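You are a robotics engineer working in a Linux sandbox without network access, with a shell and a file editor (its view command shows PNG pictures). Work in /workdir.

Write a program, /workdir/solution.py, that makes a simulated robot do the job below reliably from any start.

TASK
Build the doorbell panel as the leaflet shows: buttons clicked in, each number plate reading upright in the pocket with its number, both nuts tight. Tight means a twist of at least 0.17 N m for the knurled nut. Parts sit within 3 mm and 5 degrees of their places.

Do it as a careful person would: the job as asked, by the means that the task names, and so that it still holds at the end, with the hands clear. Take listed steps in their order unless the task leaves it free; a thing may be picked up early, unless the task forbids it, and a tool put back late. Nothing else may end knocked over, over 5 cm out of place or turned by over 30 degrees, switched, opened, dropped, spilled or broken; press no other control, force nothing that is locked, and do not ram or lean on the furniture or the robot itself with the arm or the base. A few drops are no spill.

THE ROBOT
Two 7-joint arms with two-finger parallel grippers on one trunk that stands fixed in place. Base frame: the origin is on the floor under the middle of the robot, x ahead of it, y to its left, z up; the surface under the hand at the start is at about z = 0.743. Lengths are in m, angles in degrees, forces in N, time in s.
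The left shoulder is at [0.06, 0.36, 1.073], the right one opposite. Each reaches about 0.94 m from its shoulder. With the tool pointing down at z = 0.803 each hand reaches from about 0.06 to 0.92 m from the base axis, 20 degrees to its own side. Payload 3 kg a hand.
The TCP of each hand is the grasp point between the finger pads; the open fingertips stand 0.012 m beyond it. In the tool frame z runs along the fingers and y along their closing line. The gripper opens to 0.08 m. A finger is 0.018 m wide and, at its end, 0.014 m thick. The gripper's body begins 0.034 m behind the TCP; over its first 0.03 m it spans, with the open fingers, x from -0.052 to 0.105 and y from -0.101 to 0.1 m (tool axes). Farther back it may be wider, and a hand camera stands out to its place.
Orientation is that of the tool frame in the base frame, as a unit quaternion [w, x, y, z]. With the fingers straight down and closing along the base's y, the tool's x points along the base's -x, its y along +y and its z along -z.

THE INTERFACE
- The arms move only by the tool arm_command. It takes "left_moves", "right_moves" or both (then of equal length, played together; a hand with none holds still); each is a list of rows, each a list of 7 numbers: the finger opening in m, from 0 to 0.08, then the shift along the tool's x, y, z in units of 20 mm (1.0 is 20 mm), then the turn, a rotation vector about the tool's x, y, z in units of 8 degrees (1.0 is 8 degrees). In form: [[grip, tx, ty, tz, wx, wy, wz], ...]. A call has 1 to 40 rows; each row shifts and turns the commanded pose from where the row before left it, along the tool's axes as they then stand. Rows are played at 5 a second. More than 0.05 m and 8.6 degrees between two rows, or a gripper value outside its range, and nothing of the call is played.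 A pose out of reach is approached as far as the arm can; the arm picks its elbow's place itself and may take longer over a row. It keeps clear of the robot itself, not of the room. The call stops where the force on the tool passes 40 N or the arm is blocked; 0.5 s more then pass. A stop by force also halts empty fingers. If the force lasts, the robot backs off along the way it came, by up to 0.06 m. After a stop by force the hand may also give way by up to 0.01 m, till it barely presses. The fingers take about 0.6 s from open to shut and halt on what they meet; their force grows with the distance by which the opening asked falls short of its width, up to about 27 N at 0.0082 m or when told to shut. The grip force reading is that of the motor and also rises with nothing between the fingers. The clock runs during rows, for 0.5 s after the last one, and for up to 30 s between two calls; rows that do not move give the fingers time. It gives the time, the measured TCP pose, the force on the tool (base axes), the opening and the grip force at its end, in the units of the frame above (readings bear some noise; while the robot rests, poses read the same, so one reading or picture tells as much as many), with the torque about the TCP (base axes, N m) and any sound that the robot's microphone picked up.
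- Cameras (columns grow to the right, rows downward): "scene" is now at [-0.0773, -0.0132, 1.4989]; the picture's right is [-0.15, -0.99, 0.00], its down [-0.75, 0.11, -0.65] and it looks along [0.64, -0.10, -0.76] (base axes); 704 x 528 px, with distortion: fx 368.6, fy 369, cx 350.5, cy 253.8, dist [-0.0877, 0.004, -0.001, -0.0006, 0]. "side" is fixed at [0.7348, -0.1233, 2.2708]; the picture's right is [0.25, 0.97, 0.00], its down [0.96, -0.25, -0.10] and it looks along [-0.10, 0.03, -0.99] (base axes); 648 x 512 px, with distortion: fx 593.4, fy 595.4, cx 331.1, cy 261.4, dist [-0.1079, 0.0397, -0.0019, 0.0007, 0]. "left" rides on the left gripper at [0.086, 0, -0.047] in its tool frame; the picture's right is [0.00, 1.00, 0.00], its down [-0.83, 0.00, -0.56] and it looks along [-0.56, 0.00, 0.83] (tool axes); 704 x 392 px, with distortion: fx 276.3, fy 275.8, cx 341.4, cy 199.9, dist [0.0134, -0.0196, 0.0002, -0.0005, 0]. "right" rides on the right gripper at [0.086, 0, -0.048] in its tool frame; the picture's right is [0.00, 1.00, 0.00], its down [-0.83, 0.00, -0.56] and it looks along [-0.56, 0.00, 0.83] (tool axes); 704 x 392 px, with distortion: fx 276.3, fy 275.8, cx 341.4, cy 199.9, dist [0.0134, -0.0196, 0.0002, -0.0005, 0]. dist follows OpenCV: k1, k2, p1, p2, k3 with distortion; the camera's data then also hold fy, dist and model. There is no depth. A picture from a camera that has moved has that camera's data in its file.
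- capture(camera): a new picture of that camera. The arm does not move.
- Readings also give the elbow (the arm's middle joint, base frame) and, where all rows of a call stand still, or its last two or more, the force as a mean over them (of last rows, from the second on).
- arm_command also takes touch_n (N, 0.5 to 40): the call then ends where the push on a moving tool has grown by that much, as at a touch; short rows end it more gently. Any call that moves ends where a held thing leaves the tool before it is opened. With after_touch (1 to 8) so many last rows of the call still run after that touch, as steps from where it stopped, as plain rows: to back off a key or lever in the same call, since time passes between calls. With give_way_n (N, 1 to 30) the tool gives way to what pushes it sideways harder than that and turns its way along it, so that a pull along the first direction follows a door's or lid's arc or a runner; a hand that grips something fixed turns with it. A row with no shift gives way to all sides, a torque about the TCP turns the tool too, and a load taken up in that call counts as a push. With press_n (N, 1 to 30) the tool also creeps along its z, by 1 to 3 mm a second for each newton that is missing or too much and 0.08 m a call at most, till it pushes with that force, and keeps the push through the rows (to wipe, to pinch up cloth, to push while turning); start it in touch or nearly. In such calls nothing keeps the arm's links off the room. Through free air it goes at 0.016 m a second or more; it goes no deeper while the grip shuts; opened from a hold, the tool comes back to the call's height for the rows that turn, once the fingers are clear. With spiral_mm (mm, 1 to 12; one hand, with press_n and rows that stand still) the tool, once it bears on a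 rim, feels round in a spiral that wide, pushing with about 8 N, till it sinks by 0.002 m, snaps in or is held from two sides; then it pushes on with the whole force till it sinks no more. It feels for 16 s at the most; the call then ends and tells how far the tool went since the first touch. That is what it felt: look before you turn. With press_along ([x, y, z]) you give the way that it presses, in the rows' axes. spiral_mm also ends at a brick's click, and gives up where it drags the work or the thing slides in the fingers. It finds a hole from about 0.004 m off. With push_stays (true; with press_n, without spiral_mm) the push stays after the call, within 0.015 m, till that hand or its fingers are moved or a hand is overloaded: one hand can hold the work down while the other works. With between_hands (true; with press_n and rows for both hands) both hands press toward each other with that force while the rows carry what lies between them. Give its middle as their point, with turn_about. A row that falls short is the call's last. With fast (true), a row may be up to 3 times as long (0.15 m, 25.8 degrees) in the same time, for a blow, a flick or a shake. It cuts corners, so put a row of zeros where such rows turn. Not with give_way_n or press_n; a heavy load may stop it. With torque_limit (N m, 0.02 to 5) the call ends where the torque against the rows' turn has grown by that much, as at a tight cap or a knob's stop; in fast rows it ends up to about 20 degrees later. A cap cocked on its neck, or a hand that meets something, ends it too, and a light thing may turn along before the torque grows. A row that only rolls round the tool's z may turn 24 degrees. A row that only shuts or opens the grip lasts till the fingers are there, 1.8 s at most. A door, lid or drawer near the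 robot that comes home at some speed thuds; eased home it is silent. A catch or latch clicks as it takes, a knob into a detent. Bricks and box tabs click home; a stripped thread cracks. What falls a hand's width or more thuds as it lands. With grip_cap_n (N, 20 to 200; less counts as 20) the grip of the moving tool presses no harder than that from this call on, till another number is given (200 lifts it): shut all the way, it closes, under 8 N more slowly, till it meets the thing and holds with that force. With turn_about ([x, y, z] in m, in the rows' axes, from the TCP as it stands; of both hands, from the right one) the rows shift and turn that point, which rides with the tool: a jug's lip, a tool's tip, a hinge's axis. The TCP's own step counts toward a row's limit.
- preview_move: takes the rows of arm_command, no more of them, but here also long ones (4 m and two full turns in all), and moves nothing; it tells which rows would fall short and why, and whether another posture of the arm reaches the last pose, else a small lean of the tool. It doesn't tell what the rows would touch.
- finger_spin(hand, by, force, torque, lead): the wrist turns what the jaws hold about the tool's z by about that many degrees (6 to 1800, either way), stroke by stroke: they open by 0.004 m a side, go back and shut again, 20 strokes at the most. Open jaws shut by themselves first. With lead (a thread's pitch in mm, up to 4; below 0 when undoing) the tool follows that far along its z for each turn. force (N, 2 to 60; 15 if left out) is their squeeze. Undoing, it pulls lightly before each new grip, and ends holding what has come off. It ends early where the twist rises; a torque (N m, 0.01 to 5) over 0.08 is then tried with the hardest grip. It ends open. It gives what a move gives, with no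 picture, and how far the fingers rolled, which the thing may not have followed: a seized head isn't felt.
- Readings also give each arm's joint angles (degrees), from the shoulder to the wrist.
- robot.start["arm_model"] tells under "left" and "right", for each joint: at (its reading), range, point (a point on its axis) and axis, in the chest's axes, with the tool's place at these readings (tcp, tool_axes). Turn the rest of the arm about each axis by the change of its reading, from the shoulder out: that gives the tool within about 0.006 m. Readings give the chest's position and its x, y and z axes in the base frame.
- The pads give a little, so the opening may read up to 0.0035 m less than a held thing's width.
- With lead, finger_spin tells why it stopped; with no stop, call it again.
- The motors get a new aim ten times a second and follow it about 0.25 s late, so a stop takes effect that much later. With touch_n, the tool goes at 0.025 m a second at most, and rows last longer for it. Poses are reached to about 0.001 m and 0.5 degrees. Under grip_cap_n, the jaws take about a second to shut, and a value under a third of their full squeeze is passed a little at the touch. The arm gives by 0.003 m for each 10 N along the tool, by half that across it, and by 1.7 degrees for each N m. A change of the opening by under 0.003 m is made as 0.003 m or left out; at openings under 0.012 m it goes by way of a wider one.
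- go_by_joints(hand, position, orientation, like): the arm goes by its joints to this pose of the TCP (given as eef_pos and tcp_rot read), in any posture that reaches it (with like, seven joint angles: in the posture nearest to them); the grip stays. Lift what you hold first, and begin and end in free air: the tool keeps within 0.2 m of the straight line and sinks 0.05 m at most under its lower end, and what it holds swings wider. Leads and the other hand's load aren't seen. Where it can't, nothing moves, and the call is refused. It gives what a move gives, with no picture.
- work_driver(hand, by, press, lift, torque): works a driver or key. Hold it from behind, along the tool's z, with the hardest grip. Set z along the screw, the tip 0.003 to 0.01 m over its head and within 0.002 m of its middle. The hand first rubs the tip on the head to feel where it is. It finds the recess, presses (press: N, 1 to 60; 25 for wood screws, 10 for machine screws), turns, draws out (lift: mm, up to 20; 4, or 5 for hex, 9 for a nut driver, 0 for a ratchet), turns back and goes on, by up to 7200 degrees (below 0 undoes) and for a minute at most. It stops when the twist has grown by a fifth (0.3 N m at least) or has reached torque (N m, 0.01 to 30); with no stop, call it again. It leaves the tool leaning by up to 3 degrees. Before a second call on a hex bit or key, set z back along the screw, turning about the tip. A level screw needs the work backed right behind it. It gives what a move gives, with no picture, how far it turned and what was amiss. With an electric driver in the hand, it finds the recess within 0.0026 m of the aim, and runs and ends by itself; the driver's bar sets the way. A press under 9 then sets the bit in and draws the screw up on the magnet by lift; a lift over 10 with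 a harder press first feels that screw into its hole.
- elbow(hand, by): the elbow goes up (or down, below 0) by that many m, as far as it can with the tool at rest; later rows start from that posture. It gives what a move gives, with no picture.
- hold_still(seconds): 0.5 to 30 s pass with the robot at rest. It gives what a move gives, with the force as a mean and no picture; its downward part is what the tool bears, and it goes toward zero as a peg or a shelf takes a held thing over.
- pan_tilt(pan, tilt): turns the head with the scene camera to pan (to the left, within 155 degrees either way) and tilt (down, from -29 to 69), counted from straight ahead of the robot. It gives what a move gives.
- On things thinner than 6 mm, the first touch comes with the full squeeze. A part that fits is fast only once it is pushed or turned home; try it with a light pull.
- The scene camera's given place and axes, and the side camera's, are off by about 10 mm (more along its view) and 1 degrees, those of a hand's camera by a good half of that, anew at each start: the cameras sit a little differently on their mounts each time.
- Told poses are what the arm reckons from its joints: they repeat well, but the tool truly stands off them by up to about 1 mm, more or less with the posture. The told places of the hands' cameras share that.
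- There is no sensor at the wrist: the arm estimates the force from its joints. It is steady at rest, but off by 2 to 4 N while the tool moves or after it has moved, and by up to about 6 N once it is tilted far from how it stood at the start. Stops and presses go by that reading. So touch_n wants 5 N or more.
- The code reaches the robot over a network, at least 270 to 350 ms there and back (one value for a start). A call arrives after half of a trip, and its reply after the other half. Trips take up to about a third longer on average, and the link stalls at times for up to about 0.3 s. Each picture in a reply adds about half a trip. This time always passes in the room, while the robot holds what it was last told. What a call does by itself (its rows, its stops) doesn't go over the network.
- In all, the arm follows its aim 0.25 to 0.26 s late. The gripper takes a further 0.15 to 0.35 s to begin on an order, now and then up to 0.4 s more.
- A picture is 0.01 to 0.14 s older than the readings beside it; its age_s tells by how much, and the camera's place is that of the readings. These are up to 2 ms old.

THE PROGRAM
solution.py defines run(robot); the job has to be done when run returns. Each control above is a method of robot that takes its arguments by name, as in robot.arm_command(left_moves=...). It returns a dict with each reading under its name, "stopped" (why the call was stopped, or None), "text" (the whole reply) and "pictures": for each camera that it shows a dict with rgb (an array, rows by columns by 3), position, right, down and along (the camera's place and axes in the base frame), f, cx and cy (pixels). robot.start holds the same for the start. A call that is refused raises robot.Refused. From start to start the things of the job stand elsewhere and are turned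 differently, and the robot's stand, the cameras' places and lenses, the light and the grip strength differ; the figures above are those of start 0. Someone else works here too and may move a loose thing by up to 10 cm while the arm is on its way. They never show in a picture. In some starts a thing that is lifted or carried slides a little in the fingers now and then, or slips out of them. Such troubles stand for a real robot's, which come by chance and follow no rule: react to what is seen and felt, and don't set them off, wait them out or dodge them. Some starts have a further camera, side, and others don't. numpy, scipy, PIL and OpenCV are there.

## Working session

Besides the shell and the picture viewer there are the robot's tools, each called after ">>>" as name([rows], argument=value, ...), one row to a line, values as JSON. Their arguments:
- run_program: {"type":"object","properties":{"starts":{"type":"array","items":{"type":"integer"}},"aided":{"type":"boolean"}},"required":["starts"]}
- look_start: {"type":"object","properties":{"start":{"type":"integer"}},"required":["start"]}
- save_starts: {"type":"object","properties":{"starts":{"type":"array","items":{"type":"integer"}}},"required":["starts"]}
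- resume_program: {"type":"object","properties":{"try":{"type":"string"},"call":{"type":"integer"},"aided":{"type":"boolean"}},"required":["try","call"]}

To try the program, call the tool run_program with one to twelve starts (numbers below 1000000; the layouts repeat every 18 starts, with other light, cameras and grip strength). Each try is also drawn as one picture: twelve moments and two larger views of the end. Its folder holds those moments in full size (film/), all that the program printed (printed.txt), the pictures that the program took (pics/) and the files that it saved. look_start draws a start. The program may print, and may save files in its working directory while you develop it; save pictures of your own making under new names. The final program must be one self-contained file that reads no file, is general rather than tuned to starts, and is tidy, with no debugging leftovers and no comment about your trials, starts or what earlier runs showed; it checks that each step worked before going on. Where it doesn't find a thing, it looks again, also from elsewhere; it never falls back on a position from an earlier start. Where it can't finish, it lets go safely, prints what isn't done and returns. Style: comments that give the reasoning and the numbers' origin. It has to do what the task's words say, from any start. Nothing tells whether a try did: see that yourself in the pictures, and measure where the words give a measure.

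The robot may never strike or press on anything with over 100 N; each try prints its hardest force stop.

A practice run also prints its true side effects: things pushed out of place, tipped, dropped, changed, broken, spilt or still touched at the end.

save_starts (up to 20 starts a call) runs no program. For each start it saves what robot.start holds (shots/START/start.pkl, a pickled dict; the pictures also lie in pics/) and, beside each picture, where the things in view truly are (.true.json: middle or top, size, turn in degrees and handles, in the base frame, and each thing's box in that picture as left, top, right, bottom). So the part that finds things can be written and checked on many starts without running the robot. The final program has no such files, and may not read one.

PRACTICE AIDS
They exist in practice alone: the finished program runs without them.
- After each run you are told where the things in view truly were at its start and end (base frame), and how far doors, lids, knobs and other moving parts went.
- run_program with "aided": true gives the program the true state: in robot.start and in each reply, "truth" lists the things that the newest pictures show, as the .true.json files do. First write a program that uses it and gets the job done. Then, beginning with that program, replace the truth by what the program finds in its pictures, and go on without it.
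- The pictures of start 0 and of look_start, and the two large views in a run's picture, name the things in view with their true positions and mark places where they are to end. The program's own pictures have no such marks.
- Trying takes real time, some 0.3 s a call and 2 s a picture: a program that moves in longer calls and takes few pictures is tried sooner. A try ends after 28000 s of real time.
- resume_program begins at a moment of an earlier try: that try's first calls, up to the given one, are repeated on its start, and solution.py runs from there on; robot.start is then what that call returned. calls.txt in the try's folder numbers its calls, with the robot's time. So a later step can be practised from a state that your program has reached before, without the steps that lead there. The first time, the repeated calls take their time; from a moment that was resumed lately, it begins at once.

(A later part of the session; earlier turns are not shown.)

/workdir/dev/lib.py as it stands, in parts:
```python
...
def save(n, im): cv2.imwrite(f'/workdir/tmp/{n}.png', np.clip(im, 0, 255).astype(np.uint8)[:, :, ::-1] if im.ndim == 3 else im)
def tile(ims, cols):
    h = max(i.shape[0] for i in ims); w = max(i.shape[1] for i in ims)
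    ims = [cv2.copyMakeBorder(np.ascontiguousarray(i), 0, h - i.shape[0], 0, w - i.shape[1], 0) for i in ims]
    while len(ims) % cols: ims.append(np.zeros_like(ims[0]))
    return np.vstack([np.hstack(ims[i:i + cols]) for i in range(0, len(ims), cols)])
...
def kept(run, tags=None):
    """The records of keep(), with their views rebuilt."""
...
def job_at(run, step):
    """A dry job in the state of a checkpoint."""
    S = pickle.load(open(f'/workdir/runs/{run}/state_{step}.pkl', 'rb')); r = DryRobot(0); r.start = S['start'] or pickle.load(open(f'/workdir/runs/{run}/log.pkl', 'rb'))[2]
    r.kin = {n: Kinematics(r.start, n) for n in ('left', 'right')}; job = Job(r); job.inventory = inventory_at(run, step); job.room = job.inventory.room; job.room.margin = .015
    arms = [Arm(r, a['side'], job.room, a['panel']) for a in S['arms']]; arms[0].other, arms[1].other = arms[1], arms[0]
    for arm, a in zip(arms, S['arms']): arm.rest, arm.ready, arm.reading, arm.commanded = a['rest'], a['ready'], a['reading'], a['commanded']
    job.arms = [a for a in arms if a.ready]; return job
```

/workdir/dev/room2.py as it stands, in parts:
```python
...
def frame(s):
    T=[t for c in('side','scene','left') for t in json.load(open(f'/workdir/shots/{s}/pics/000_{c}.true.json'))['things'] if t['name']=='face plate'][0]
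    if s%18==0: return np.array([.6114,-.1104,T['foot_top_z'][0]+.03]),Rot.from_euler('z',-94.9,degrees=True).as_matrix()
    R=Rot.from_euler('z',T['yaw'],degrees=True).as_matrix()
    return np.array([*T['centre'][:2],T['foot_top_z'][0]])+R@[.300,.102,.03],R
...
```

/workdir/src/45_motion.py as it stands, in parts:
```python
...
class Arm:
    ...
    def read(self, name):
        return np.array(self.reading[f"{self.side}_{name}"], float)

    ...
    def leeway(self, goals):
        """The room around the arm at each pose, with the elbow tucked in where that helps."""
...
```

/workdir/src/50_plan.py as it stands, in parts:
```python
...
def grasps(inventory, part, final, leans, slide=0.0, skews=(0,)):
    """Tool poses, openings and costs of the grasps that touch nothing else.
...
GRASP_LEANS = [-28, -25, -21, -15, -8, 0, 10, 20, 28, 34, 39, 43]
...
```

```bash
cd /workdir && cat src/40_arm.py
```

```text
# ======================================================================================
# The room and the arms
# ======================================================================================

# Furniture as boxes (low corner, high corner). The walls and the letter boxes (with their
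# knobs) stand 8 mm and more proud of where the pictures put them.
FURNITURE = [
    ((*BENCH[0], BENCH_Z - 0.06), (*BENCH[1], BENCH_Z)),
    ((*MAT[0], BENCH_Z - 0.01), (*MAT[1], MAT_Z)),
    ((*-PANEL_HALF, MAT_Z - 0.01), (*PANEL_HALF, 0.0)),
    ((0.410, 0.200, BENCH_Z), (0.610, 0.450, BENCH_Z + 0.04)),  # two cloths
    ((-0.480, 0.320, BENCH_Z), (-0.180, 0.515, BENCH_Z + 0.08)),
    ((0.558, -0.348, 0.135), (1.0, 0.230, 0.750)),  # letter boxes
    ((0.546, 0.045, 0.180), (1.0, 0.090, 0.620)),  # their two columns of knobs
    ((0.546, -0.222, 0.180), (1.0, -0.177, 0.620)),
    ((0.740, -2.0, -1.0), (1.5, 1.0, 2.0)),  # right wall
    ((-1.5, -2.0, -1.0), (-0.610, 1.0, 2.0)),  # left wall
    ((-1.5, -2.0, -1.0), (-0.585, -0.290, 2.0)),  # its door frame
    ((-1.5, -0.600, 0.200), (-0.540, -0.360, 0.360)),  # the door's handle
    ((-1.5, -0.290, 0.420), (-0.570, 0.100, 0.800)),  # switches on the left wall
    ((-1.0, 0.180, 0.580), (1.0, 1.0, 2.0)),  # shelf
] + [((*stud - 3 * MM, -0.01), (*stud + 3 * MM, STUD_TOP)) for stud in STUDS]

LEAFLET_SIZE = np.array([0.400, 0.290])
LEAFLET_LEAN = 20  # back from upright


class Room:
    """What the arms must keep clear of, apart from the parts."""

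    def __init__(self):
        # Till it has been seen, the leaflet is taken to fill all the space behind the tape.
        self.leaflet = None
        self.margin = 60 * MM  # for travel: till the panel is measured closely, the walls may be 45 mm off

    def clearance(self, points):
        nearest = np.full(points.shape[:-1], 1.0)
        flat = points.reshape(-1, 3)
        first, last = flat.min(0, initial=9) - 0.15, flat.max(0, initial=-9) + 0.15
        for low, high in FURNITURE:
            if np.all(last > low) and np.all(first < high):
                nearest = np.minimum(nearest, box_distance(points, low, high))
        width, height = LEAFLET_SIZE
        frame, half = self.leaflet, width / 2 + 10 * MM
        if frame is None:
            frame, half = shift(y=TAPE[1, 1]) @ turn(X, -LEAFLET_LEAN), 0.35
        local = placed(inverse(frame), points)
        return np.minimum(nearest, box_distance(local, (-half, -8 * MM, -0.05),
                                                (half, 0.15, height + 10 * MM)))


def finger_points(gap):
    """Points (tool frame) on the pads and the lower stems, close enough to catch a stud."""
    x, y, z = grid(np.linspace(-1, 1, 4) * FINGER_HALF_WIDTH,
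                   np.linspace(0.1 * MM, FINGER_THICKNESS, 3), [TIP, 3 * MM, -6 * MM])
    stem_x, back = grid(np.linspace(-1, 1, 3) * 10 * MM, [0.4, 1.0])
    x, z = np.r_[x, stem_x], np.r_[z, -6 * MM - 22 * MM * back]
    y = np.r_[y, 16 * MM + 12 * MM * back] + gap / 2
    return np.r_[np.c_[x, y, z], np.c_[x, -y, z]]


def hand_spheres():
    """Spheres (x, y, z, radius in the tool frame) that cover gripper, camera and wrist."""
    body = [(x, y, z, 0.014) for x in (-0.020, 0.020) for y in np.linspace(-0.09, 0.09, 9)
            for z in (-0.046, -0.072, -0.098)]
    bulge = [(-0.043, y, -0.043, 0.012) for y in np.linspace(-0.09, 0.09, 7)]
    camera = [(x, y, z, 0.012) for x in (0.075, 0.095) for y in (-0.014, 0.014)
              for z in (-0.043, -0.066)] + [(0.060, 0, -0.085, 0.018)]
    wrist = [(0, 0, z, 0.050) for z in (-0.135, -0.170, -0.207, -0.245)]
    return np.array(body + bulge + camera + wrist + [(-0.060, 0, -0.125, 0.032)])


HAND_SPHERES = hand_spheres()
STRAIGHT_ELBOW = 27  # the fourth joint's reading at full reach


class Kinematics:
    """One arm's joints, after the robot's own description of them. Base frame."""

    def __init__(self, start, side):
        model = start["arm_model"][side]
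        chest = pose(start["chest position"], np.array(start["chest axes"]).T)
        self.at, self.limits = np.array(model["at"]), np.array(model["range"]) + [4, -4]
        self.limits[3, 0] = STRAIGHT_ELBOW + 3
        self.points = placed(chest, model["point"])
        self.axes = unit(rotated(chest, model["axis"]))
        tool_axes = Rotation.from_matrix(np.array(model["tool_axes"]).T).as_matrix()
        self.tool = chest @ pose(model["tcp"], tool_axes)
        self.twists = np.zeros((7, 4, 4))
        self.twists[:, :3, :3] = np.cross(np.eye(3), self.axes[:, None])
        self.twists[:, :3, 3] = np.cross(self.points, self.axes)
        # Spheres on the links: the joint they follow, the centre, the radius. The forearm
        # meets the wrist 0.08 m to one side; both sides are covered.
        upper, elbow, wrist = self.points[2], self.points[3], self.points[4]
        inward = self.axes[5] * (1 if side == "right" else -1)
        self.links = ([(2, upper, 0.07), (4, wrist, 0.058), (4, wrist + 0.08 * inward, 0.055)]
                      + [(3, elbow + s * self.axes[3], 0.065) for s in (-0.055, 0.055)]
                      + [(4, wrist + s * (elbow - wrist) + 0.04 * inward, 0.075) for s in (0.3, 0.6)])

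    def chain(self, joints):
        """How each link has moved from the described posture: 7 poses for each posture."""
        angles = np.radians(joints - self.at)[..., None, None]
        steps = np.eye(4) + np.sin(angles) * self.twists + (1 - np.cos(angles)) * (self.twists @ self.twists)
        for i in range(1, 7):
            steps[..., i, :, :] = steps[..., i - 1, :, :] @ steps[..., i, :, :]
        return steps

    def forward(self, joints):
        """The tool's pose and its Jacobian (6 x 7, for radians)."""
        chain = self.chain(joints)
        tool = chain[..., 6, :, :] @ self.tool
        axes = np.einsum("...jab,jb->...ja", chain[..., :3, :3], self.axes)
        points = np.einsum("...jab,jb->...ja", chain[..., :3, :3], self.points) + chain[..., :3, 3]
        levers = np.cross(axes, tool[..., None, :3, 3] - points)
        return tool, np.swapaxes(np.concatenate([levers, axes], -1), -1, -2)

    def approach(self, joints, goals, moving, rounds):
        """Damped Newton steps of some joints toward the goals: the joints, and which got there."""
        joints = joints.copy()
        for _ in range(rounds):
            tool, jacobian = self.forward(joints)
            spin = 0.5 * np.cross(tool[:, :3, :3], goals[:, :3, :3], axis=1).sum(2)
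            error = np.concatenate([goals[:, :3, 3] - tool[:, :3, 3], spin], 1)
            across = np.swapaxes(jacobian[:, :, moving], 1, 2)
            normal = across @ jacobian[:, :, moving] + 1e-4 * np.eye(len(moving))
            step = np.degrees(np.linalg.solve(normal, across @ error[..., None])[..., 0])
            joints[:, moving] += step / np.maximum(1, np.abs(step).max(1, keepdims=True) / 25)
        return joints, length(error) < 1e-3

    def slack(self, joints):
        """How far the joints stay inside their working range."""
        return np.minimum(joints - self.limits[:, 0], self.limits[:, 1] - joints).min(-1)

    def solve(self, goals, tuck=0.0):
        """Joint angles for a stack of tool poses, and which of them are in reach.

        The third joint is set by tuck: at zero the elbow is up, else it leans to one side.
        """
        out = goals[:, :3, 3] - 0.2 * goals[:, :3, 2] - self.points[0]
        joints = np.tile([0.0, 10, -tuck, 115, 0, 55, 0], (len(goals), 1))
        joints[:, 0] = np.degrees(np.arctan2(out[:, 1], out[:, 0])) * self.axes[0, 2] + tuck
        local = inverse(self.forward(joints)[0]) @ goals
        roll = np.arctan2(local[:, 1, 0] - local[:, 0, 1], local[:, 0, 0] + local[:, 1, 1])
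        joints[:, 6] = np.degrees(roll) * np.sign(self.axes[6] @ self.tool[:3, 2])
        joints, there = self.approach(joints, goals, [0, 1, 3, 4, 5, 6], 14)
        middle = self.limits.mean(1)
        joints = middle + wrapped(joints - middle)
        # Straight moves of the tool get neither to a flipped wrist nor out of a tightly folded elbow.
        return joints, there & (self.slack(joints) > 3) & (np.abs(joints[:, 4]) < 85) & (joints[:, 3] < 164)

    def follow(self, joints, poses):
        """The joint angles along a path, and where it is in reach.

        The robot moves its joints as little as it can, so its posture depends on the way.
        """
        postures, there = [joints[None]], []
        for goal in poses:
            posture, reached = self.approach(postures[-1], goal[None], list(range(7)), 4)
            postures.append(posture)
            there.append(reached[0] and self.slack(posture[0]) > min(0, self.slack(joints) - 6))
        return np.concatenate(postures[1:]), np.array(there)

    def spheres(self, joints):
        """Centres and radii of spheres that cover the arm and the hand without its fingers."""
        chain = self.chain(joints)
        links = [placed(chain[..., joint, :, :], centre[None]) for joint, centre, _ in self.links]
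        hand = placed(chain[..., 6, :, :] @ self.tool, HAND_SPHERES[:, :3])
        return (np.concatenate(links + [hand], -2),
                np.r_[[radius for _, _, radius in self.links], HAND_SPHERES[:, 3]])
```

```bash
cd /workdir && cat src/45_motion.py
```

```text
def heading(tool):
    """The yaw that aim() would have been given for this pose."""
    local = tool @ inverse(DOWN)
    return np.degrees(np.arctan2(local[..., 1, 0] - local[..., 0, 1], local[..., 0, 0] + local[..., 1, 1]))


def blend(start, goal, share, spin=0.0):
    """Poses on the straight way from start to goal, which turns by spin about the vertical."""
    share = np.asarray(share, float)
    lean = rotation_vector(inverse(start) @ turn(Z, -spin) @ goal)
    poses = turn(Z, spin * share) @ start @ turn(lean, np.degrees(share))
    poses[..., :3, 3] = start[:3, 3] + share[..., None] * (goal[:3, 3] - start[:3, 3])
    return poses


def steps(start, goal, speed, spin=0.0):
    """The way from start to goal as one pose for each row."""
    lean = apart(turn(Z, spin) @ start, goal)[1]
    rows = max(apart(start, goal)[0] / (speed * ROW_TIME), (abs(spin) + lean) / ROW_TURN)
    rows = int(np.ceil(rows - 1e-3))
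    return blend(start, goal, np.arange(1, rows + 1) / rows, spin) if rows else np.zeros((0, 4, 4))


def through(poses):
    return np.concatenate([steps(a, b, CARRY_SPEED) for a, b in zip(poses, poses[1:])])


ROW_TIME, ROW_TURN, MOST_ROWS = 0.2, 8.4, 40
FREE_SPEED, CARRY_SPEED, CLOSE_SPEED = 0.22, 0.14, 0.05  # m/s
TOUCH, FIRM_TOUCH = 6, 10  # N: above the 2 to 4 N by which the force reading is off
CRUISE = 45 * MM  # the lowest point of a travelling hand: above all that stands on the panel
HOP = -6 * MM  # the same for a short way beside the panel: above the loose parts
TUCK = 40  # degrees of the third joint that take the elbow away from the walls
CAMERA = np.array([0.086, 0, -0.047])  # in the tool frame
SIGHT = unit(np.array([-0.42, 0, 0.907]))  # toward the middle of the picture's part without fingers


class Arm:
    """One arm with its hand camera. Its methods take and give poses in the panel's frame."""

    def __init__(self, robot, side, room, panel):
        self.robot, self.side, self.room = robot, side, room
        self.kinematics = Kinematics(robot.start, side)
        self.calibration = Calibration(panel)
        self.reading = robot.start
        self.commanded = self.told  # base frame
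        self.mount = inverse(self.told) @ View(robot.start["pictures"][side]).told
        self.grip = OPEN
        self.part = None  # what it holds
        self.sounds = []  # what was heard while it moved
        self.other = None
        self.ready = False  # till it is calibrated
        self.rest = None  # the posture in which it waits while the other arm works

    # ---- Readings ----

    def read(self, name):
        return np.array(self.reading[f"{self.side}_{name}"], float)

    @property
    def told(self):
        return pose(self.read("eef_pos"), Rotation.from_quat(np.roll(self.read("tcp_rot"), -1)).as_matrix())

    @property
    def panel(self):
        return self.calibration.panel

    @property
    def tool(self):
        return inverse(self.panel) @ self.told

    @property
    def aimed(self):
        return inverse(self.panel) @ self.commanded

    @property
    def shoulder(self):
        return placed(inverse(self.panel), self.kinematics.points)[0]

    @property
    def load(self):
        """Points on what it holds, in the tool frame."""
        return placed(self.part.held, self.part.shape.hull) if self.part else np.zeros((0, 3))

    def look(self):
        view = View(self.robot.capture(camera=self.side)["pictures"][self.side])
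        view.told_tool, view.gap = view.told @ inverse(self.mount), float(self.read("finger_gap"))
        self.calibration.apply(view)
        return view

    # ---- Planning ----

    def easy_heading(self, place):
        """The tool's heading at a place that leaves the wrist in the middle of its range."""
        out = place - self.shoulder
        return np.degrees(np.arctan2(-out[..., 0], out[..., 1]))

    def strain(self, places):
        """How far the places lie outside the ring in which the arm is neither folded nor stretched."""
        radius = length((places - self.shoulder)[..., :2])
        return np.abs(radius - np.clip(radius, 0.42, 0.72)) * self.ready

    def spheres(self, joints):
        centres, radii = self.kinematics.spheres(joints)
        return placed(inverse(self.panel), centres), radii

    def resting_bulk(self):
        """A few large spheres that cover the resting arm: one stands for all those of the gripper."""
        centres, radii = self.spheres(self.rest)
        large = radii > 0.02
        return np.r_[centres[large], [centres[~large].mean(0)]], np.r_[radii[large], 0.095]

    def room_around(self, joints, reached, berth=0.04):
        """How far each posture keeps from the room, the resting other arm and full reach; -1 beyond it."""
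        result = np.full(len(joints), -1.0)
        if reached.any():
            centres, radii = self.spheres(joints[reached])
            nearest = self.room.clearance(centres)
            if self.other.rest is not None:
                others, sizes = self.other.resting_bulk()
                nearest = np.minimum(nearest, (length(centres[:, :, None] - others) - sizes).min(2) - berth)
            spare_reach = 0.045 * MM * (joints[reached, 3] - STRAIGHT_ELBOW) ** 2
            result[reached] = np.minimum((nearest - radii).min(1), spare_reach)
        return result

    def leeway(self, goals):
        """The room around the arm at each pose, with the elbow tucked in where that helps."""
        result = self.room_around(*self.kinematics.solve(self.panel @ goals), 0.08)
        for tuck in (TUCK, -TUCK):
            tight = (result > -0.08) & (result < 0.03)
            if tight.any():
                tucked = self.room_around(*self.kinematics.solve(self.panel @ goals[tight], tuck), 0.08)
                result[tight] = np.maximum(result[tight], tucked)
        return result

    def first_fit(self, goals, costs, margin):
        """The cheapest of the poses that the arm reaches with that much leeway, or None."""
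        for chunk in np.array_split(np.argsort(costs), len(goals) // 120 + 1):
            good = chunk[self.leeway(goals[chunk]) > margin] if len(chunk) else []
            if len(good):
                return goals[good[0]]
        return None

    def lowest(self, tools):
        """Height of the lowest point of the hand and its load."""
        tips = placed(tools, np.r_[finger_points(self.read("finger_gap")), self.load])[..., 2]
        body = placed(tools, HAND_SPHERES[:, :3])[..., 2] - HAND_SPHERES[:, 3]
        return np.minimum(tips.min(-1), body.min(-1))

    def viewpoint(self, target, distance, yaw=0.0, pitch=25.0, roll=0.0):
        """The reachable pose that comes nearest to this way of looking at the target."""
        farther, turned, pitched, rolled = grid([1, 1.25, 1.6], np.arange(-80, 81, 20),
                                                np.arange(-60, 31, 10), np.arange(-45, 46, 15))
        goals = (aim(target, yaw + turned, pitch + pitched, roll + rolled)
                 @ pose(-CAMERA - distance * farther[:, None] * SIGHT))
        costs = ((farther - 1) / 0.4) ** 2 + (turned / 40) ** 2 + (pitched / 25) ** 2 + (rolled / 25) ** 2
        high = (self.lowest(goals) > 0.03) & (goals[:, 2, 2] < -0.6)
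        return self.first_fit(goals[high], costs[high], min(self.room.margin, 40 * MM))

    def way_up(self, tool, room_at):
        """Poses that lead up to cruising height, first as far as needed out from under what hangs above."""
        low, high = (shift(z=max(0.0, height - self.lowest(tool))) @ tool for height in (HOP, CRUISE))
        inward = -np.sign(tool[0, 3])
        ways = [np.array([tool, shift(inward * slant) @ low, *(shift(inward * (slant + step), ahead * step) @ [low, high])])
                for slant in (0, 0.025) for ahead in (0, 1, -1) for step in (0, 0.025, 0.05, 0.08)]

        def shortfall(way):
            room = room_at(way)
            return max(min(room[0] - 2 * MM, self.room.margin) - room.min(), 0)

        return min(ways, key=shortfall) if shortfall(ways[0]) else ways[0]

    def routes(self, goal):
        """Ways to the goal, the shortest first: up, across by way of open space, and down.

        Each is a first leg, a posture to take after it (or None), and a second leg.
        """
        speed = CARRY_SPEED if self.part else FREE_SPEED
        start, joints = self.aimed, self.read("joint angles")
        rise = self.way_up(start, lambda way: self.room_around(*self.kinematics.follow(joints, self.panel @ way)))
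        fall = self.way_up(goal, self.leeway)[::-1]
        # The wrist's range is under a full turn, so it decides which way round to go.
        change = self.kinematics.solve(self.panel @ goal[None])[0][0] - joints
        by_joints = (change[0] + change[2]) * self.kinematics.axes[0, 2] + change[6] * self.kinematics.axes[6, 2]
        likely = by_joints + wrapped(heading(goal) - heading(start) - by_joints)
        hub = np.array([np.clip(self.shoulder[0], -0.2, 0.2), max(self.shoulder[1] + 0.4, -0.3), 0.12])
        hub[1] = max(hub[1], -0.12) if self.part else hub[1]  # a load stays over the bench
        detours = (0, 0), (0.25, 1), (0.5, 0), (0.55, 1), (0.85, 0.2), (1, 1)
        for spin, (pull, sideways) in itertools.product((likely, likely - np.copysign(360, likely)), detours):
            near, far = (blend(end, aim(hub + (1 - sideways) * (end[:3, 3] - hub) * X, heading(end)), pull)
                         for end in (rise[-1], fall[0]))
            up, across = np.concatenate([through(rise), steps(rise[-1], near, speed)]), steps(near, far, speed, spin)
            down = np.concatenate([steps(far, fall[0], speed), through(fall), goal[None]])
            yield np.concatenate([up, across]), None, down
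            for tuck in (0, TUCK, -TUCK):
                postures, reached = self.kinematics.solve(self.panel @ np.array([far, near]), tuck)
                if reached[0]:
                    yield np.concatenate([up, across]), postures[0], down
                if reached[1]:
                    yield up, postures[1], np.concatenate([across, down])

    def route(self, goal, onward, drift):
        """The first way that is clear, together with the poses that are to follow it."""
        joints = self.read("joint angles")
        here = self.room_around(joints[None], np.array([True]))[0]
        there = max(self.leeway(np.array([goal, *onward])).min(), 4 * MM)
        best = -np.inf, None
        for first, posture, second in self.routes(goal):
            early = self.kinematics.follow(joints, self.panel @ np.array([self.aimed, *first]))
            late = self.kinematics.follow(early[0][-1] if posture is None else posture,
                                          self.panel @ np.array([*second, *onward]))
            # Near its ends a way can't be roomier than they are.
            spare = min(self.room_around(*early).min() - min(self.room.margin, here - MM, there - MM),
                        self.room_around(*late).min() - min(self.room.margin, there - MM))
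            aloft = np.concatenate([first, second])
            aloft = aloft[self.lowest(aloft) > CRUISE - MM]
            if self.part and len(aloft):
                spare = min(spare, self.room.clearance(placed(aloft, self.load)).min() - 15 * MM)
            if spare > best[0]: why = (here, there, spare, early, late) #dev
            if spare >= 0 and abs(late[0][-1, 2]) < drift + (0 if posture is None else TUCK):
                return first, posture, second
            if spare > best[0]:
                best = spare, (first, posture, second)
        if best[0] < -max(min(self.room.margin, here, there) - 2 * MM, MM):
            log('NOWAY here %.3f there %.3f spare %.3f' % why[:3], culprit(self, *why[3]), '|', culprit(self, *why[4]), 'from', self.aimed[:3, 3], 'to', goal[:3, 3], joints.round(), [self.kinematics.solve(self.panel @ goal[None], t)[0][0].round() for t in (0, TUCK, -TUCK)], heading(self.aimed), heading(goal)) #dev
            raise NoWay(f"the {self.side} arm finds no clear way")
        return best[1]

    # ---- Moving ----

    def call(self, control, **arguments):
        """Runs a control after which the commanded pose is the measured one. Returns why it was stopped."""
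        self.reading = getattr(self.robot, control)(**arguments)
        self.commanded = self.told
        self.sounds += re.findall("snap|pop", str(self.reading.get("heard")))
        if self.part:
            self.part.frame = self.tool @ self.part.held
            if self.read("finger_gap") < EMPTY_GAP or "left the tool" in (self.reading["stopped"] or ""):
                lost, self.part = self.part, None
                raise Trouble(f"the {lost.shape.name} slipped out of the fingers")
        return self.reading["stopped"]

    def send(self, rows, **options):
        return self.call("arm_command", **{f"{self.side}_moves": [[self.grip, *map(float, row)] for row in rows]}, **options)

    def play(self, poses, **options):
        """Moves through the poses, one to a row. Returns why it was stopped, or None."""
        for first in range(0, len(poses), MOST_ROWS - 1):
            # Rows are relative, so the first one makes up for what the last call was off by.
            chunk = np.array([self.told, self.commanded, *(self.panel @ poses[first:first + MOST_ROWS - 1])])
            moves = inverse(chunk[:-1]) @ chunk[1:]
            stop = self.send(np.c_[moves[:, :3, 3] / (20 * MM), np.degrees(rotation_vector(moves)) / 8], **options)
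            if stop:
                return stop
            distance, angle = apart(self.told, chunk[-1])
            if distance > 6 * MM or angle > 2.5:
                return "it fell short"
            self.commanded = chunk[-1]
        return None

    def glide(self, goal, speed=CLOSE_SPEED, **options):
        """Goes straight to the goal. Returns why it was stopped, or None."""
        return self.play(np.concatenate([steps(self.aimed, goal, speed), goal[None]]), **options)

        self.grip, aimed = float(np.clip(opening, 0, OPEN)), self.commanded
        if not self.send(np.zeros((1, 6))):
            self.commanded = aimed

    def rise(self, height, **options):
        goal = shift(z=height) @ self.aimed
        centres = placed(np.array([self.aimed, goal]), HAND_SPHERES[:, :3])
        now, then = (self.room.clearance(centres) - HAND_SPHERES[:, 3]).min(1)
        if then < min(now - MM, 3 * MM):  # a hand that leans in under the letter boxes comes out at a slant
            goal = shift(-np.sign(goal[0, 3]) * height) @ goal
        # A finger that grazes a fitted part can stop the first try.
        return self.glide(goal, **options) and (bool(options) or self.glide(goal))

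    def take_posture(self, joints):
        """Swings the elbow while the tool stays where it is. Returns why it was stopped, or None."""
        goal, start = self.commanded, self.read("joint angles")
        quaternion = np.roll(Rotation.from_matrix(goal[:3, :3]).as_quat(), 1)
        # On the way the tool dips with the square of the swing: by 50 mm for 60 degrees, by 9 mm for 25.
        for like in np.linspace(start, joints, int(np.abs(joints - start).max() / 25) + 2)[1:]:
            try:
                stop = self.call("go_by_joints", hand=self.side, position=goal[:3, 3].tolist(),
                                 orientation=quaternion.tolist(), like=like.tolist())
            except self.robot.Refused as refusal:
                stop = str(refusal)
            if stop:
                return stop
        return None

    def go(self, goal, *onward):
        """Goes to the goal through free air, in a posture that also suits the onward poses."""
        # The elbow is put back up once it has drifted, since the calibration holds best there.
        for drift in (30 if onward else TUCK + 10, 90, np.inf):
            if self.read("joint angles")[3] < STRAIGHT_ELBOW + 4:  # from there it could bend the wrong way
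                self.commanded = pose(0.012 * unit(self.kinematics.points[0] - self.told[:3, 3])) @ self.told
                self.take_posture(self.kinematics.solve(self.commanded[None])[0][0])
            first, posture, second = self.route(goal, onward, drift)
            if posture is None:
                stop = self.play(np.concatenate([first, second]))
            else:
                stop = self.play(first) or self.take_posture(posture) or self.play(second)
            if not stop:
                return
            if "meet the other arm" in self.reading["text"]:  # the robot's own guard would halt the same way again
                away = unit((self.tool - self.other.tool)[:3, 3] * [1, 1, 0])
                self.glide(pose(0.03 * away) @ self.aimed, touch_n=FIRM_TOUCH)
        raise Trouble(f"the {self.side} arm didn't get there: {stop}")

    def go_in_stages(self, goal, *onward):
        """Like go(), but where the elbow would drift into something, it goes half way and plans anew."""
        for _ in range(3):
            try:
                return self.go(goal, *onward)
            except NoWay:
                halfway = blend(self.aimed, goal, 0.5, wrapped(heading(goal) - heading(self.aimed)))
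                halfway = shift(z=max(0.0, CRUISE - self.lowest(halfway))) @ halfway
                if self.leeway(halfway[None])[0] < self.room.margin:
                    raise
                self.go(halfway)
        return self.go(goal, *onward)

    def travel(self, goal, *onward):
        """Goes to the goal once the other arm has made room. An empty hand may go by way of its rest."""
        self.other.park()
        try:
            self.go_in_stages(goal, *onward)
        except NoWay:
            if self.part:
                raise
            self.park()
            self.go(goal, *onward)

    def draw_in(self):
        """Takes a hand that starts close to a wall straight away from it."""
        way = shift(-np.sign(self.aimed[0, 3]) * np.array([0, self.room.margin])) @ self.aimed
        now, then = self.room_around(*self.kinematics.follow(self.read("joint angles"), self.panel @ way))
        if now < min(then, self.room.margin):
            self.glide(way[1])

    def choose_rest(self):
        """A posture drawn back to the arm's own side, as far as the walls allow."""
        outward = 1 if self.side == "left" else -1
        swing, radius = grid(np.arange(-50, 46, 5), [0.34, 0.40])
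        goals = (pose(self.kinematics.points[0]) @ turn(Z, outward * swing - 90)
                 @ aim(np.c_[0 * radius, radius, 0 * radius - 0.05]))
        joints, reached = self.kinematics.solve(goals)
        room = self.room_around(joints, reached)
        best = np.argmin(100 * radius - swing + 3000 * np.maximum(0.06 - room, 0))
        self.rest = joints[best] if room[best] > 0.02 else self.read("joint angles")

    def park(self):
        goal = self.kinematics.forward(self.rest)[0]
        if apart(self.told, goal)[0] > 0.03:
            self.go_in_stages(inverse(self.panel) @ goal)
```

```bash
cd /workdir && cat > tmp/q.py <<'E'
exec(open('/workdir/dev/lib.py').read())
for run, step, n in (('035_start245', 10, 521), ('035_start230', 19, 804)):
    job = job_at(run, step); r = [k for k in kept(run, ['inspect']) if k['n'] == n][0]
    part = [p for p in job.inventory.loose if p.shape is r['shape']][0]; part.frame = r['frame']
    print(run, 'leaflet', job.room.leaflet[:3, 3], job.room.leaflet[:3, 0], 'part', part.place, part.frame[:3, :3])
    for arm in job.arms:
        print(arm.side, arm.shoulder)
        for leans, skews in ((GRASP_LEANS, [0]), ([-15, 0, 20], [-40, -20, 20, 40, 90]), (GRASP_LEANS, [-60, -40, -20, 20, 40, 60, 90])):
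          for slide in (0, 3.5e-3, 7.5e-3):
            t, o, c = grasps(job.inventory, part, False, leans, slide, skews)
            print(len(leans), len(skews), slide, len(t), arm.leeway(t).max() if len(t) else None)
    save('a' + run[-3:], tile([v.rgb for v in r['views'][:4]], 2))
E
OMP_NUM_THREADS=1 python3 tmp/q.py
```

```text
035_start245 leaflet [ 0.105  0.209 -0.039] [0.957 0.289 0.   ] part [-0.033  0.144 -0.021] [[-0.118  0.646  0.754]
 [-0.967 -0.249  0.061]
 [ 0.227 -0.722  0.654]]
right [ 0.349 -0.491  0.298]
12 1 0 0 None
12 1 0.0035 0 None
12 1 0.0075 0 None
3 5 0 0 None
3 5 0.0035 0 None
3 5 0.0075 0 None
12 7 0 0 None
12 7 0.0035 0 None
12 7 0.0075 0 None
left [-0.367 -0.564  0.299]
12 1 0 0 None
12 1 0.0035 0 None
12 1 0.0075 0 None
3 5 0 0 None
3 5 0.0035 0 None
3 5 0.0075 0 None
12 7 0 0 None
12 7 0.0035 0 None
12 7 0.0075 0 None
035_start230 leaflet [ 0.015  0.2   -0.039] [0.999 0.038 0.   ] part [ 0.002  0.165 -0.027] [[-0.515 -0.    -0.857]
 [-0.857  0.     0.515]
 [-0.     1.    -0.   ]]
left [-0.276 -0.507  0.303]
12 1 0 0 None
12 1 0.0035 0 None
12 1 0.0075 0 None
3 5 0 0 None
3 5 0.0035 0 None
3 5 0.0075 0 None
12 7 0 0 None
12 7 0.0035 0 None
12 7 0.0075 0 None
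right [ 0.438 -0.591  0.303]
12 1 0 0 None
12 1 0.0035 0 None
12 1 0.0075 0 None
3 5 0 0 None
3 5 0.0035 0 None
3 5 0.0075 0 None
12 7 0 0 None
12 7 0.0035 0 None
12 7 0.0075 0 None
```

```bash
cd /workdir && python3 -c "
import cv2,numpy as np
a=cv2.imread('tmp/a245.png');b=cv2.imread('tmp/a230.png');cv2.imwrite('tmp/a.png',np.vstack([a[:392],b[:392]]))"
```

```text
(no output)
```

View /workdir/tmp/a.png

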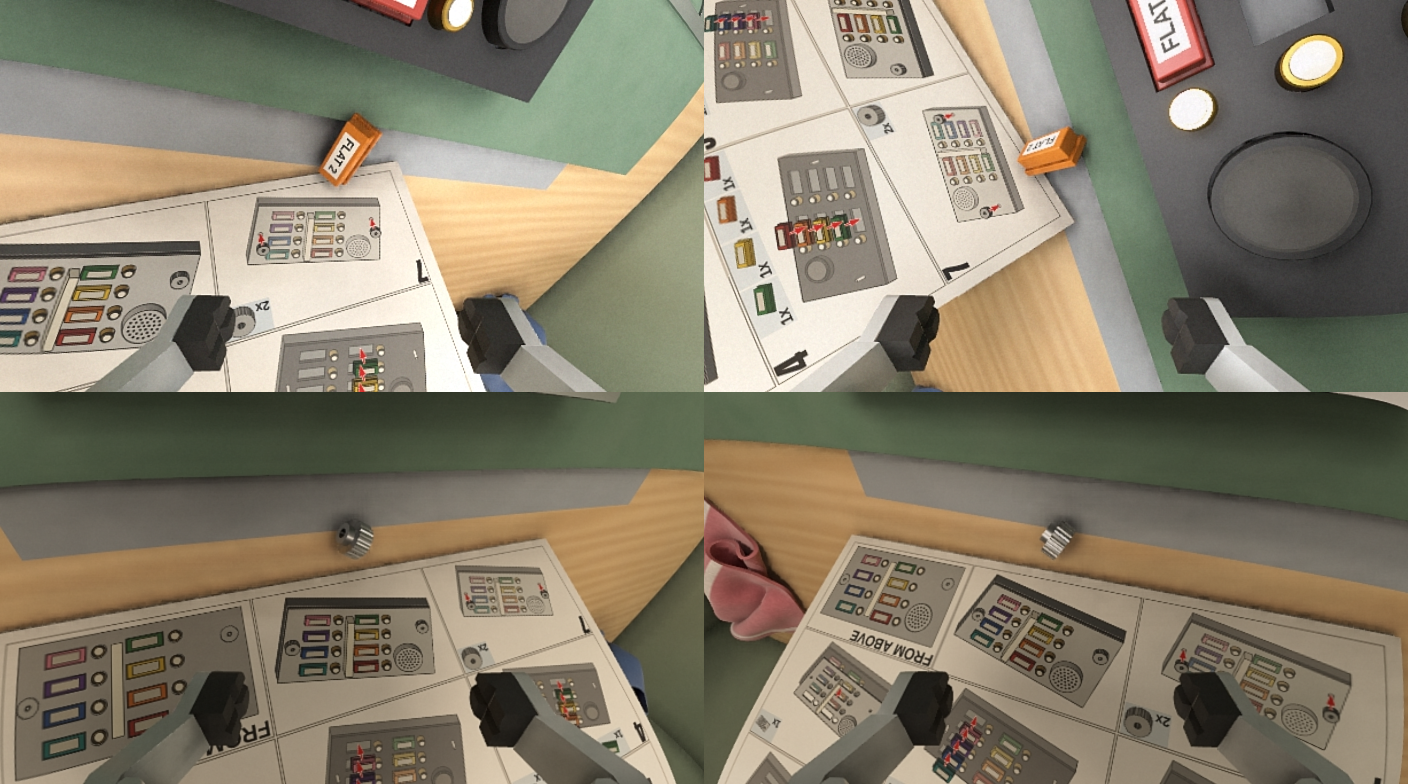

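```bash
cd /workdir && grep -l "CHAOS face" runs/03[0-9]_*/trace.txt | while read f; do echo "$f $(grep -c 'STEP 18' $f) $(grep 'CHAOS face' $f | cut -c1-80)"; done; grep -n "STEP 17" -A60 runs/035_start245/trace.txt | grep -v "arm_command\|go_by" | cut -c1-200 | head -50
```

```text
runs/035_start232/trace.txt 1 [755 1650s] CHAOS face plate [-0.042  -0.0142  0.    ]
runs/035_start245/trace.txt 0 [730 1643s] CHAOS face plate [-0.2439 -0.0838  0.    ]
802:[715 1614s] === STEP 17 face plate
805-[719 1621s] PANEL [ 0.3173  0.4965  0.1469 -0.0004  0.0004 -0.0089]
809-[724 1631s] inspect face plate 2 [-307.3 -105.   -17.6] tilt 0 q 0.95 [(1.86, 0), (1.3, 0), (1.22, 0), (1.8, 0)]
810-[724 1631s] PLAN face plate left ('direct', 0, 0, np.float64(0.028))
812-[726 1634s] last look edge 0.94 colour 1.05
814-[727 1637s] at grasp [0.1988 0.4589 0.2812] 8
818-[730 1643s] CHAOS face plate [-0.2439 -0.0838  0.    ]
820-[731 1644s] TROUBLE the face plate was let go
824-[737 1652s]   find face plate [-239.  -83.  -18.] tilt 0 q 0.37 need 1 free True
827-[741 1658s] inspect face plate 2 [-239.1  -82.6  -18. ] tilt 0 q 0.30 [(0.79, 0), (0.61, 0), (0.74, 0)]
829-[743 1662s] inspect face plate 3 [-236.5  -80.1  -18.1] tilt 0 q 0.27 [(0.72, 0), (0.73, 0), (0.59, 0), (0.57, 0), (0.68, 2)]
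831-[745 1668s] inspect face plate 4 [-238.2  -78.2  -17.7] tilt 0 q 0.27 [(0.69, 0), (0.68, 0), (0.57, 0), (0.46, 0), (0.63, 1)]
832-[745 1668s] TROUBLE the face plate isn't where it was
836-[751 1679s]   find face plate [-239.  -83.  -18.] tilt 0 q 0.17 need 1 free True
840-[757 1689s]   find face plate [-238.  -82.  -18.] tilt 0 q 0.19 need 1 free True
858-[789 1744s]   find face plate [-241.  -83.  -18.] tilt 0 q 0.12 need 1 free True
862-[795 1753s]   find face plate [-234.  -96.  -18.] tilt 0 q 0.08 need 1 free True
```

```bash
cd /workdir && cat src/34_find.py src/32_fit.py
```

```text
RANDOM = np.random.default_rng(0)
LEVEL = np.array([3 * MM, 3 * MM, 0.3 * MM, 0.01, 0.01, 6])  # spreads for a part that lies flat
ANY_WAY = np.array([3 * MM, 3 * MM, 3 * MM, 10, 10, 10])
# The strokes of "FLAT" on a label, and a bar for the digit: x, y of both ends in mm.
LETTERING = np.array([[-13, -2.7, -13, 2.8], [-13, 2.6, -9.6, 2.6], [-13, 0, -9.8, 0], [-7.7, 2.8, -7.7, -2.4],
                      [-7.7, -2.4, -4.2, -2.4], [-3, -2.7, -0.7, 2.8], [-0.7, 2.8, 1.7, -2.7], [-2, -1, 0.7, -1],
                      [2.1, 2.6, 6.5, 2.6], [4.3, 2.6, 4.3, -2.7], [11.7, 2.6, 11.7, -2.6]]) * MM


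def ground_height(points):
    heights = np.where(inside(points, MAT), MAT_Z, BENCH_Z)
    on_panel = inside(points, [-PANEL_HALF, PANEL_HALF])
    spots = points[on_panel][:, None, :2]
    heights[on_panel] = FLOOR * ((np.abs(spots - POCKETS) < POCKET_HALF).all(2) | (length(spots - SOCKETS) < SOCKET_RADIUS)
                                 | (length(spots - SPEAKER_WELL) < WELL_RADIUS)).any(1)
    return heights


def lowered(shape, frames, surface=ground_height):
    """The frames moved up or down till the part touches the surface."""
    points = placed(frames, np.r_[shape.hull, shape.skin])
    return shift(z=(surface(points) - points[..., 2]).max(-1)) @ frames


def colour_match(shape, frames, views):
    """For each frame, how much of the part's area shows the right colours, and how much shows."""
    matching, shown = 0, 1e-6
    for view in views:
        labels = view.labels(placed(frames, shape.skin))
        areas = shape.shown(placed(inverse(frames), view.eye[None])[:, 0]) * (labels > 0) / len(views)
        matching += np.sum(areas * shape.evidence[np.arange(len(shape.skin)), labels], 1)
        shown += areas.sum(1)
    return matching, shown


def edge_match(shape, frames, views):
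    """For frames that differ little, the share of the part's edges that the pictures confirm."""
    found, expected = 0.0, 1e-6
    for view in views:
        points, tangents, trust = shape.visible_edges(placed(inverse(frames[0]), view.eye[None])[0])
        trust = trust * view.sees(placed(frames[0], points))
        normals = view.across(placed(frames[0], points), rotated(frames[0], tangents))[1]
        found += np.tanh(view.contrast(view.project(placed(frames, points)), normals) / 0.09) @ trust
        expected += trust.sum()
    return found / expected


def quality(shape, frame, views):
    """Near 1 for a true fit, under 0.5 for a false one."""
    matching, shown = colour_match(shape, frame[None], views)
    return np.cbrt(matching / np.maximum(shown, 0.4) * edge_match(shape, frame[None], views) ** 2)[0]


def climb(score, frame, spread, rounds=5):
    """Random search for a higher score, in steps that shrink. The spread is as for refine()."""
    for size in np.geomspace(1, 0.25, rounds):
        moves = RANDOM.normal(size=(36, 6)) * np.r_[spread[:3], np.radians(spread[3:])] * size
        moves[0] = 0
        trials = nudged(frame, moves)
        frame = trials[np.argmax(score(trials))]
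    return frame


def likeness(shape, frames, views):
    return 0.6 * colour_match(shape, frames, views)[0] + edge_match(shape, frames, views)


def ways_to_lie(shape, place, surface):
    """For each way of lying near a place: poses (by heading first), and whether they are level."""
    ring = turn(Z, np.arange(0, 360, 45))[:, :3, 0]
    spots = place * [1, 1, 0] + 0.25 * shape.radius * np.r_[[0 * X], ring]
    grounds = surface(place + shape.radius * np.array([0.8 * ring, 0.4 * ring]))
    for rest in shape.rests:
        yaws = [0] if shape.round and abs(rest[2, 2]) > 0.99 else np.arange(0, 360, 15)
        turned = turn(Z, yaws)[:, None] @ rest
        for ground in np.unique(grounds):
            yield pose(spots + (ground - placed(rest, shape.hull)[:, 2].min()) * Z) @ turned, True
        if np.ptp(grounds):  # it may lean on the step
            leans, downhill = ((15, 30, 55) if rest[2, 2] > 0.99 else (20,)), ring
            if shape is FACE_PLATE:
                leans, downhill = (6, 10, 16), unit(-(grounds[:1] - grounds[0].mean()) @ ring)
            for lean in leans:
                tipping = turn(np.cross(Z, downhill), lean)[:, None]
                yield lowered(shape, pose(spots) @ tipping @ turned[:, None], surface), False


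def locate(shape, place, views, surface, effort=2):
    """The pose of a part near a place, however it lies. More effort follows up more guesses."""
    def by_colour(frames):
        return colour_match(shape, frames, views)[0]

    def by_both(frames):
        return likeness(shape, frames, views)

    def spread(level):
        step, lean = 0.1 * shape.radius, 0 if level else shape.wobble
        return np.array([step, step, lean * 0.15 * MM, lean, lean, 4 + shape.wobble])

    def finish(frame, level):
        for size in (0.5, 0.12) if shape is FACE_PLATE else (0.5,):
            frame = climb(by_both, frame, size * spread(level), 4)
        frame = refine(shape, frame, views, LEVEL if level else ANY_WAY, (3, 2, 1.5))
        # A free fit always scores a little higher, so it has to be clearly better.
        return by_both(frame[None])[0] - (0 if level else 0.06), frame

    guesses = []
    for frames, level in ways_to_lie(shape, place, surface):
        # Colours hardly tell one end from the other, so each range of headings gets a guess.
        for sector in np.array_split(frames, min(len(frames), effort)):
            sector = sector.reshape(-1, 4, 4)
            frame = climb(by_colour, sector[np.argmax(by_colour(sector))], spread(level), 3)
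            guesses.append((by_both(frame[None])[0], frame, level))
    fits = [finish(frame, level) for _, frame, level in sorted(guesses, key=lambda guess: -guess[0])[:effort + 1]]
    best = max(fits, key=lambda fit: fit[0])
    leaning = finish(best[1], False)  # on another part
    locate.fits = [(round(float(s), 2), round(angle_between(f[:3, 2], Z))) for s, f in fits + [leaning]] #dev
    return leaning[1] if leaning[0] > best[0] + 0.03 else best[1]


def agreed_places(points, votes, views):
    """Those of the points at which the votes of the views that see them peak, the surest first."""
    share = votes / np.maximum(sum(view.sees(points) for view in views), 3)
    peaks = (share >= maximum_filter(share, 7)) & (share > 0.2)
    return points[peaks][np.argsort(-share[peaks])]


def ringed_places(radius, views):
    """Points over the panel around which the views show a level ring of that radius."""
    points = np.array([plane(-PANEL_HALF, PANEL_HALF, 1.5 * MM, z) for z in np.arange(9, 38, 2) * MM], np.float32)
    votes = sum(np.tanh(view.contrast(*view.across(points + radius * outward, np.cross(Z, outward))) / 0.06) / 18
                for view in views for outward in turn(Z, np.arange(18) * 20)[:, :3, 0])
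    return agreed_places(points, votes, views)


def dull_places(radius, views):
    """Points over the face plate where the views show a patch of steel that is darker than the rest."""
    points, votes = plane(-PANEL_HALF, PANEL_HALF, 1.5 * MM, 16 * MM), 0
    for view in views:
        size, bright = radius * view.focal[0] / view.eye[2], np.log(view.rgb.max(2) + np.float32(20))
        steel = np.zeros_like(bright)
        view.paint(steel, BACK_PANEL.hull * [1, 1, 0], 1)
        steel *= length(tints(blurred(view.rgb, 1)) - view.cast) < 0.2
        around = blurred(bright * steel, 1.5 * size) / (blurred(steel, 1.5 * size) + 1e-3)
        dullness = blurred(np.clip((around - bright) / 0.25, -1, 1) * steel, 0.45 * size)
        votes = votes + sample(dullness, view.project(points)) * view.sees(points)
    return agreed_places(points, votes, views)


def locate_on_panel(shape, views, surface):
    """The pose of the speaker or a nut on the panel, from its edges alone; or None."""
    face, by_edges = shape.prisms[-1], functools.partial(edge_match, shape, views=views)
    leans = plane((-90, -90), (90, 90), 15).reshape(-1, 3)
    leans = turn(leans[length(leans) <= 90], 1.0)
    ends = np.array(tipped(0, 180) if shape is NUT else tipped(0))[:, None]
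    # The speaker's rim and a nut's hole show as rings. A nut on its side doesn't mirror the light.
    guesses = [(pose(place) @ leans @ shift(z=-abs(face.top)) @ ends).reshape(-1, 4, 4)
               for place in ringed_places(face.half[0], views)[:12]]
    for place in dull_places(shape.radius, views)[:4] if shape is NUT else []:
        spots = pose(place) @ shift(*grid(*[np.arange(-4, 5, 2) * MM] * 3))
        guesses.append(np.array([spots[np.argmax(by_edges(spots @ way))] @ way for way in (leans @ ends).reshape(-1, 4, 4)]))
    fits = []
    for frames in guesses:
        afloat = (frames - lowered(shape, frames, surface))[:, 2, 3]
        resting = frames[(afloat > -5 * MM) & (afloat < 10 * MM)]  # a nut may hang on its stud
        for frame in sorted(resting, key=lambda frame: -by_edges(frame[None])[0])[:3]:
            frame = refine(shape, climb(by_edges, frame, ANY_WAY / 3, 4), views, ANY_WAY, (3, 2, 1.5))
            fits.append((by_edges(frame[None])[0], frame))
    locate_on_panel.fits = [(round(float(e), 2), (f[:3, 3] * 1000).round().tolist(), round(angle_between(f[:3, 2], Z))) for e, f in fits] #dev
    log('RING', shape.name, len(views), sorted(locate_on_panel.fits)[::-1][:6:2]) #dev
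    share, frame = max(fits, key=lambda fit: fit[0], default=(0, None))
    return frame if share > 0.45 else None  # over half of a true fit's edges show, about a third of a false one's


def legibility(frame, views):
    """Above zero if the plate's label reads along its x axis, below if it reads the other way."""
    window = plane((-14.5 * MM, -4 * MM), (14.5 * MM, 4 * MM), 0.5 * MM, 8.2 * MM).reshape(-1, 3)
    share = np.linspace(0, 1, 12)[:, None, None]
    strokes = (share * LETTERING[:, :2] + (1 - share) * LETTERING[:, 2:]).reshape(-1, 2)
    ink = np.exp(-(length(window[:, None, :2] - strokes).min(1) / MM) ** 2)
    points, votes = placed(frame, window), [0.0]
    for view in views:
        if view.sees(points).all() and angle_between(view.eye - frame[:3, 3], frame[:3, 2]) < 70:
            dark = -view.colours(points).mean(1)
            votes.append(np.corrcoef(dark, ink)[0, 1] - np.corrcoef(dark, ink[::-1])[0, 1])
    return max(votes, key=abs)


def best_views(views, place, count=3):
    """The views that show a place best: from near by and from above."""
    showing = [view for view in views if view.sees(place + 12 * MM * np.array([X, -X, Y, -Y])).all()]
    return sorted(showing, key=lambda view: length(view.eye - place) ** 2 / (view.eye - place)[2])[:count]


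def likely_places(shape, views, raster):
    """Points of the raster where the views agree on the part's main colour, the surest first."""
    table = np.maximum(EVIDENCE[shape.prisms[0].material], 0)
    votes, weights = 0, 1e-9
    for view in views:
        labels = view.labels(raster)
        weight = (labels > 0) * unit(view.eye - raster)[..., 2] ** 2
        votes, weights = votes + weight * table[labels], weights + weight
    step = raster[0, 1, 0] - raster[0, 0, 0]
    core, around = (blurred((votes / np.maximum(weights, 0.5)) ** 2, share * shape.radius / step)
                    for share in (0.35, 1.2))
    heat = core - around
    peaks = (heat >= cv2.dilate(heat, np.ones((5, 5)))) & (heat > 0.08)
    return raster[peaks][np.argsort(-heat[peaks])]


def find_leaflet(views):
    """The middle of the leaflet's lower edge, with z up along the paper; or None."""
    x, z = grid(np.linspace(-0.57, 0.57, 58) * LEAFLET_SIZE[0], np.array([-15, -9, -4, 4, 9, 15, 40]) * MM)
    paper = np.where((np.abs(x) < LEAFLET_SIZE[0] / 2) & (z > 0), 1, -1)
    table = EVIDENCE["white"].round()

    def score(frames):
        labels = np.array([view.labels(placed(frames, np.c_[x, 0 * x, z])) for view in views])
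        return np.mean(table[labels].sum(0) / np.maximum((labels > 0).sum(0), 1) * paper, 1)

    across, back, yaw = grid(np.arange(-0.2, 0.21, 0.05), np.arange(0.15, 0.36, 0.012), np.arange(-24, 25, 4))
    frames = shift(across, back, BENCH_Z) @ turn(Z, yaw) @ turn(X, -LEAFLET_LEAN)
    frame = climb(score, frames[np.argmax(score(frames))], [0.025, 0.006, 0, 0, 0, 2], 9)
    return frame if score(frame[None])[0] > 0.6 else None
def edge_matches(shape, frame, view, reach):
    """The part's visible edge points, the pixels they snap to, their normals and weights."""
    points, tangents, trust = shape.visible_edges(placed(inverse(frame), view.eye[None])[0])
    seen = view.sees(placed(frame, points))
    pixels, normals = view.across(placed(frame, points[seen]), rotated(frame, tangents[seen]))
    pixels, contrast = view.snap(pixels, normals, reach)
    return points[seen], pixels, normals, trust[seen] * np.clip(contrast / 0.08 - 0.15, 0, 1)


def refine(shape, frame, views, spread, reaches=(4, 2.5, 1.5, 1.5)):
    """Moves the part's edges onto the pictures' edges.

    The spread says how far it may shift (m) and turn (degrees) along each of the views' axes.
    """
    spread = np.r_[spread[:3], np.radians(spread[3:])]
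    scaled = np.zeros(6)
    for reach in reaches:
        current = nudged(frame, scaled * spread)
        probes = nudged(current, 1e-5 * np.eye(6))
        misses, slopes, weights = [], [], []
        for view in views:
            points, pixels, normals, weight = edge_matches(shape, current, view, reach)
            miss = np.sum((view.project(placed(current, points)) - pixels) * normals, -1)
            probed = np.sum((view.project(placed(probes, points)) - pixels) * normals, -1)
            misses.append(miss)
            slopes.append((probed - miss).T / 1e-5 * spread)
            weights.append(weight)
        misses, slopes, weights = (np.concatenate(each) for each in (misses, slopes, weights))
        step = np.zeros(6)
        for tolerance in (reach, reach / 2, reach / 3, reach / 3):  # stray edges count ever less
            weighted = slopes.T * (weights / (1 + ((misses + slopes @ step) / tolerance) ** 2))
            step = -np.linalg.solve(weighted @ slopes + np.eye(6), weighted @ misses + scaled)
        scaled += step
    return nudged(frame, scaled * spread)
```

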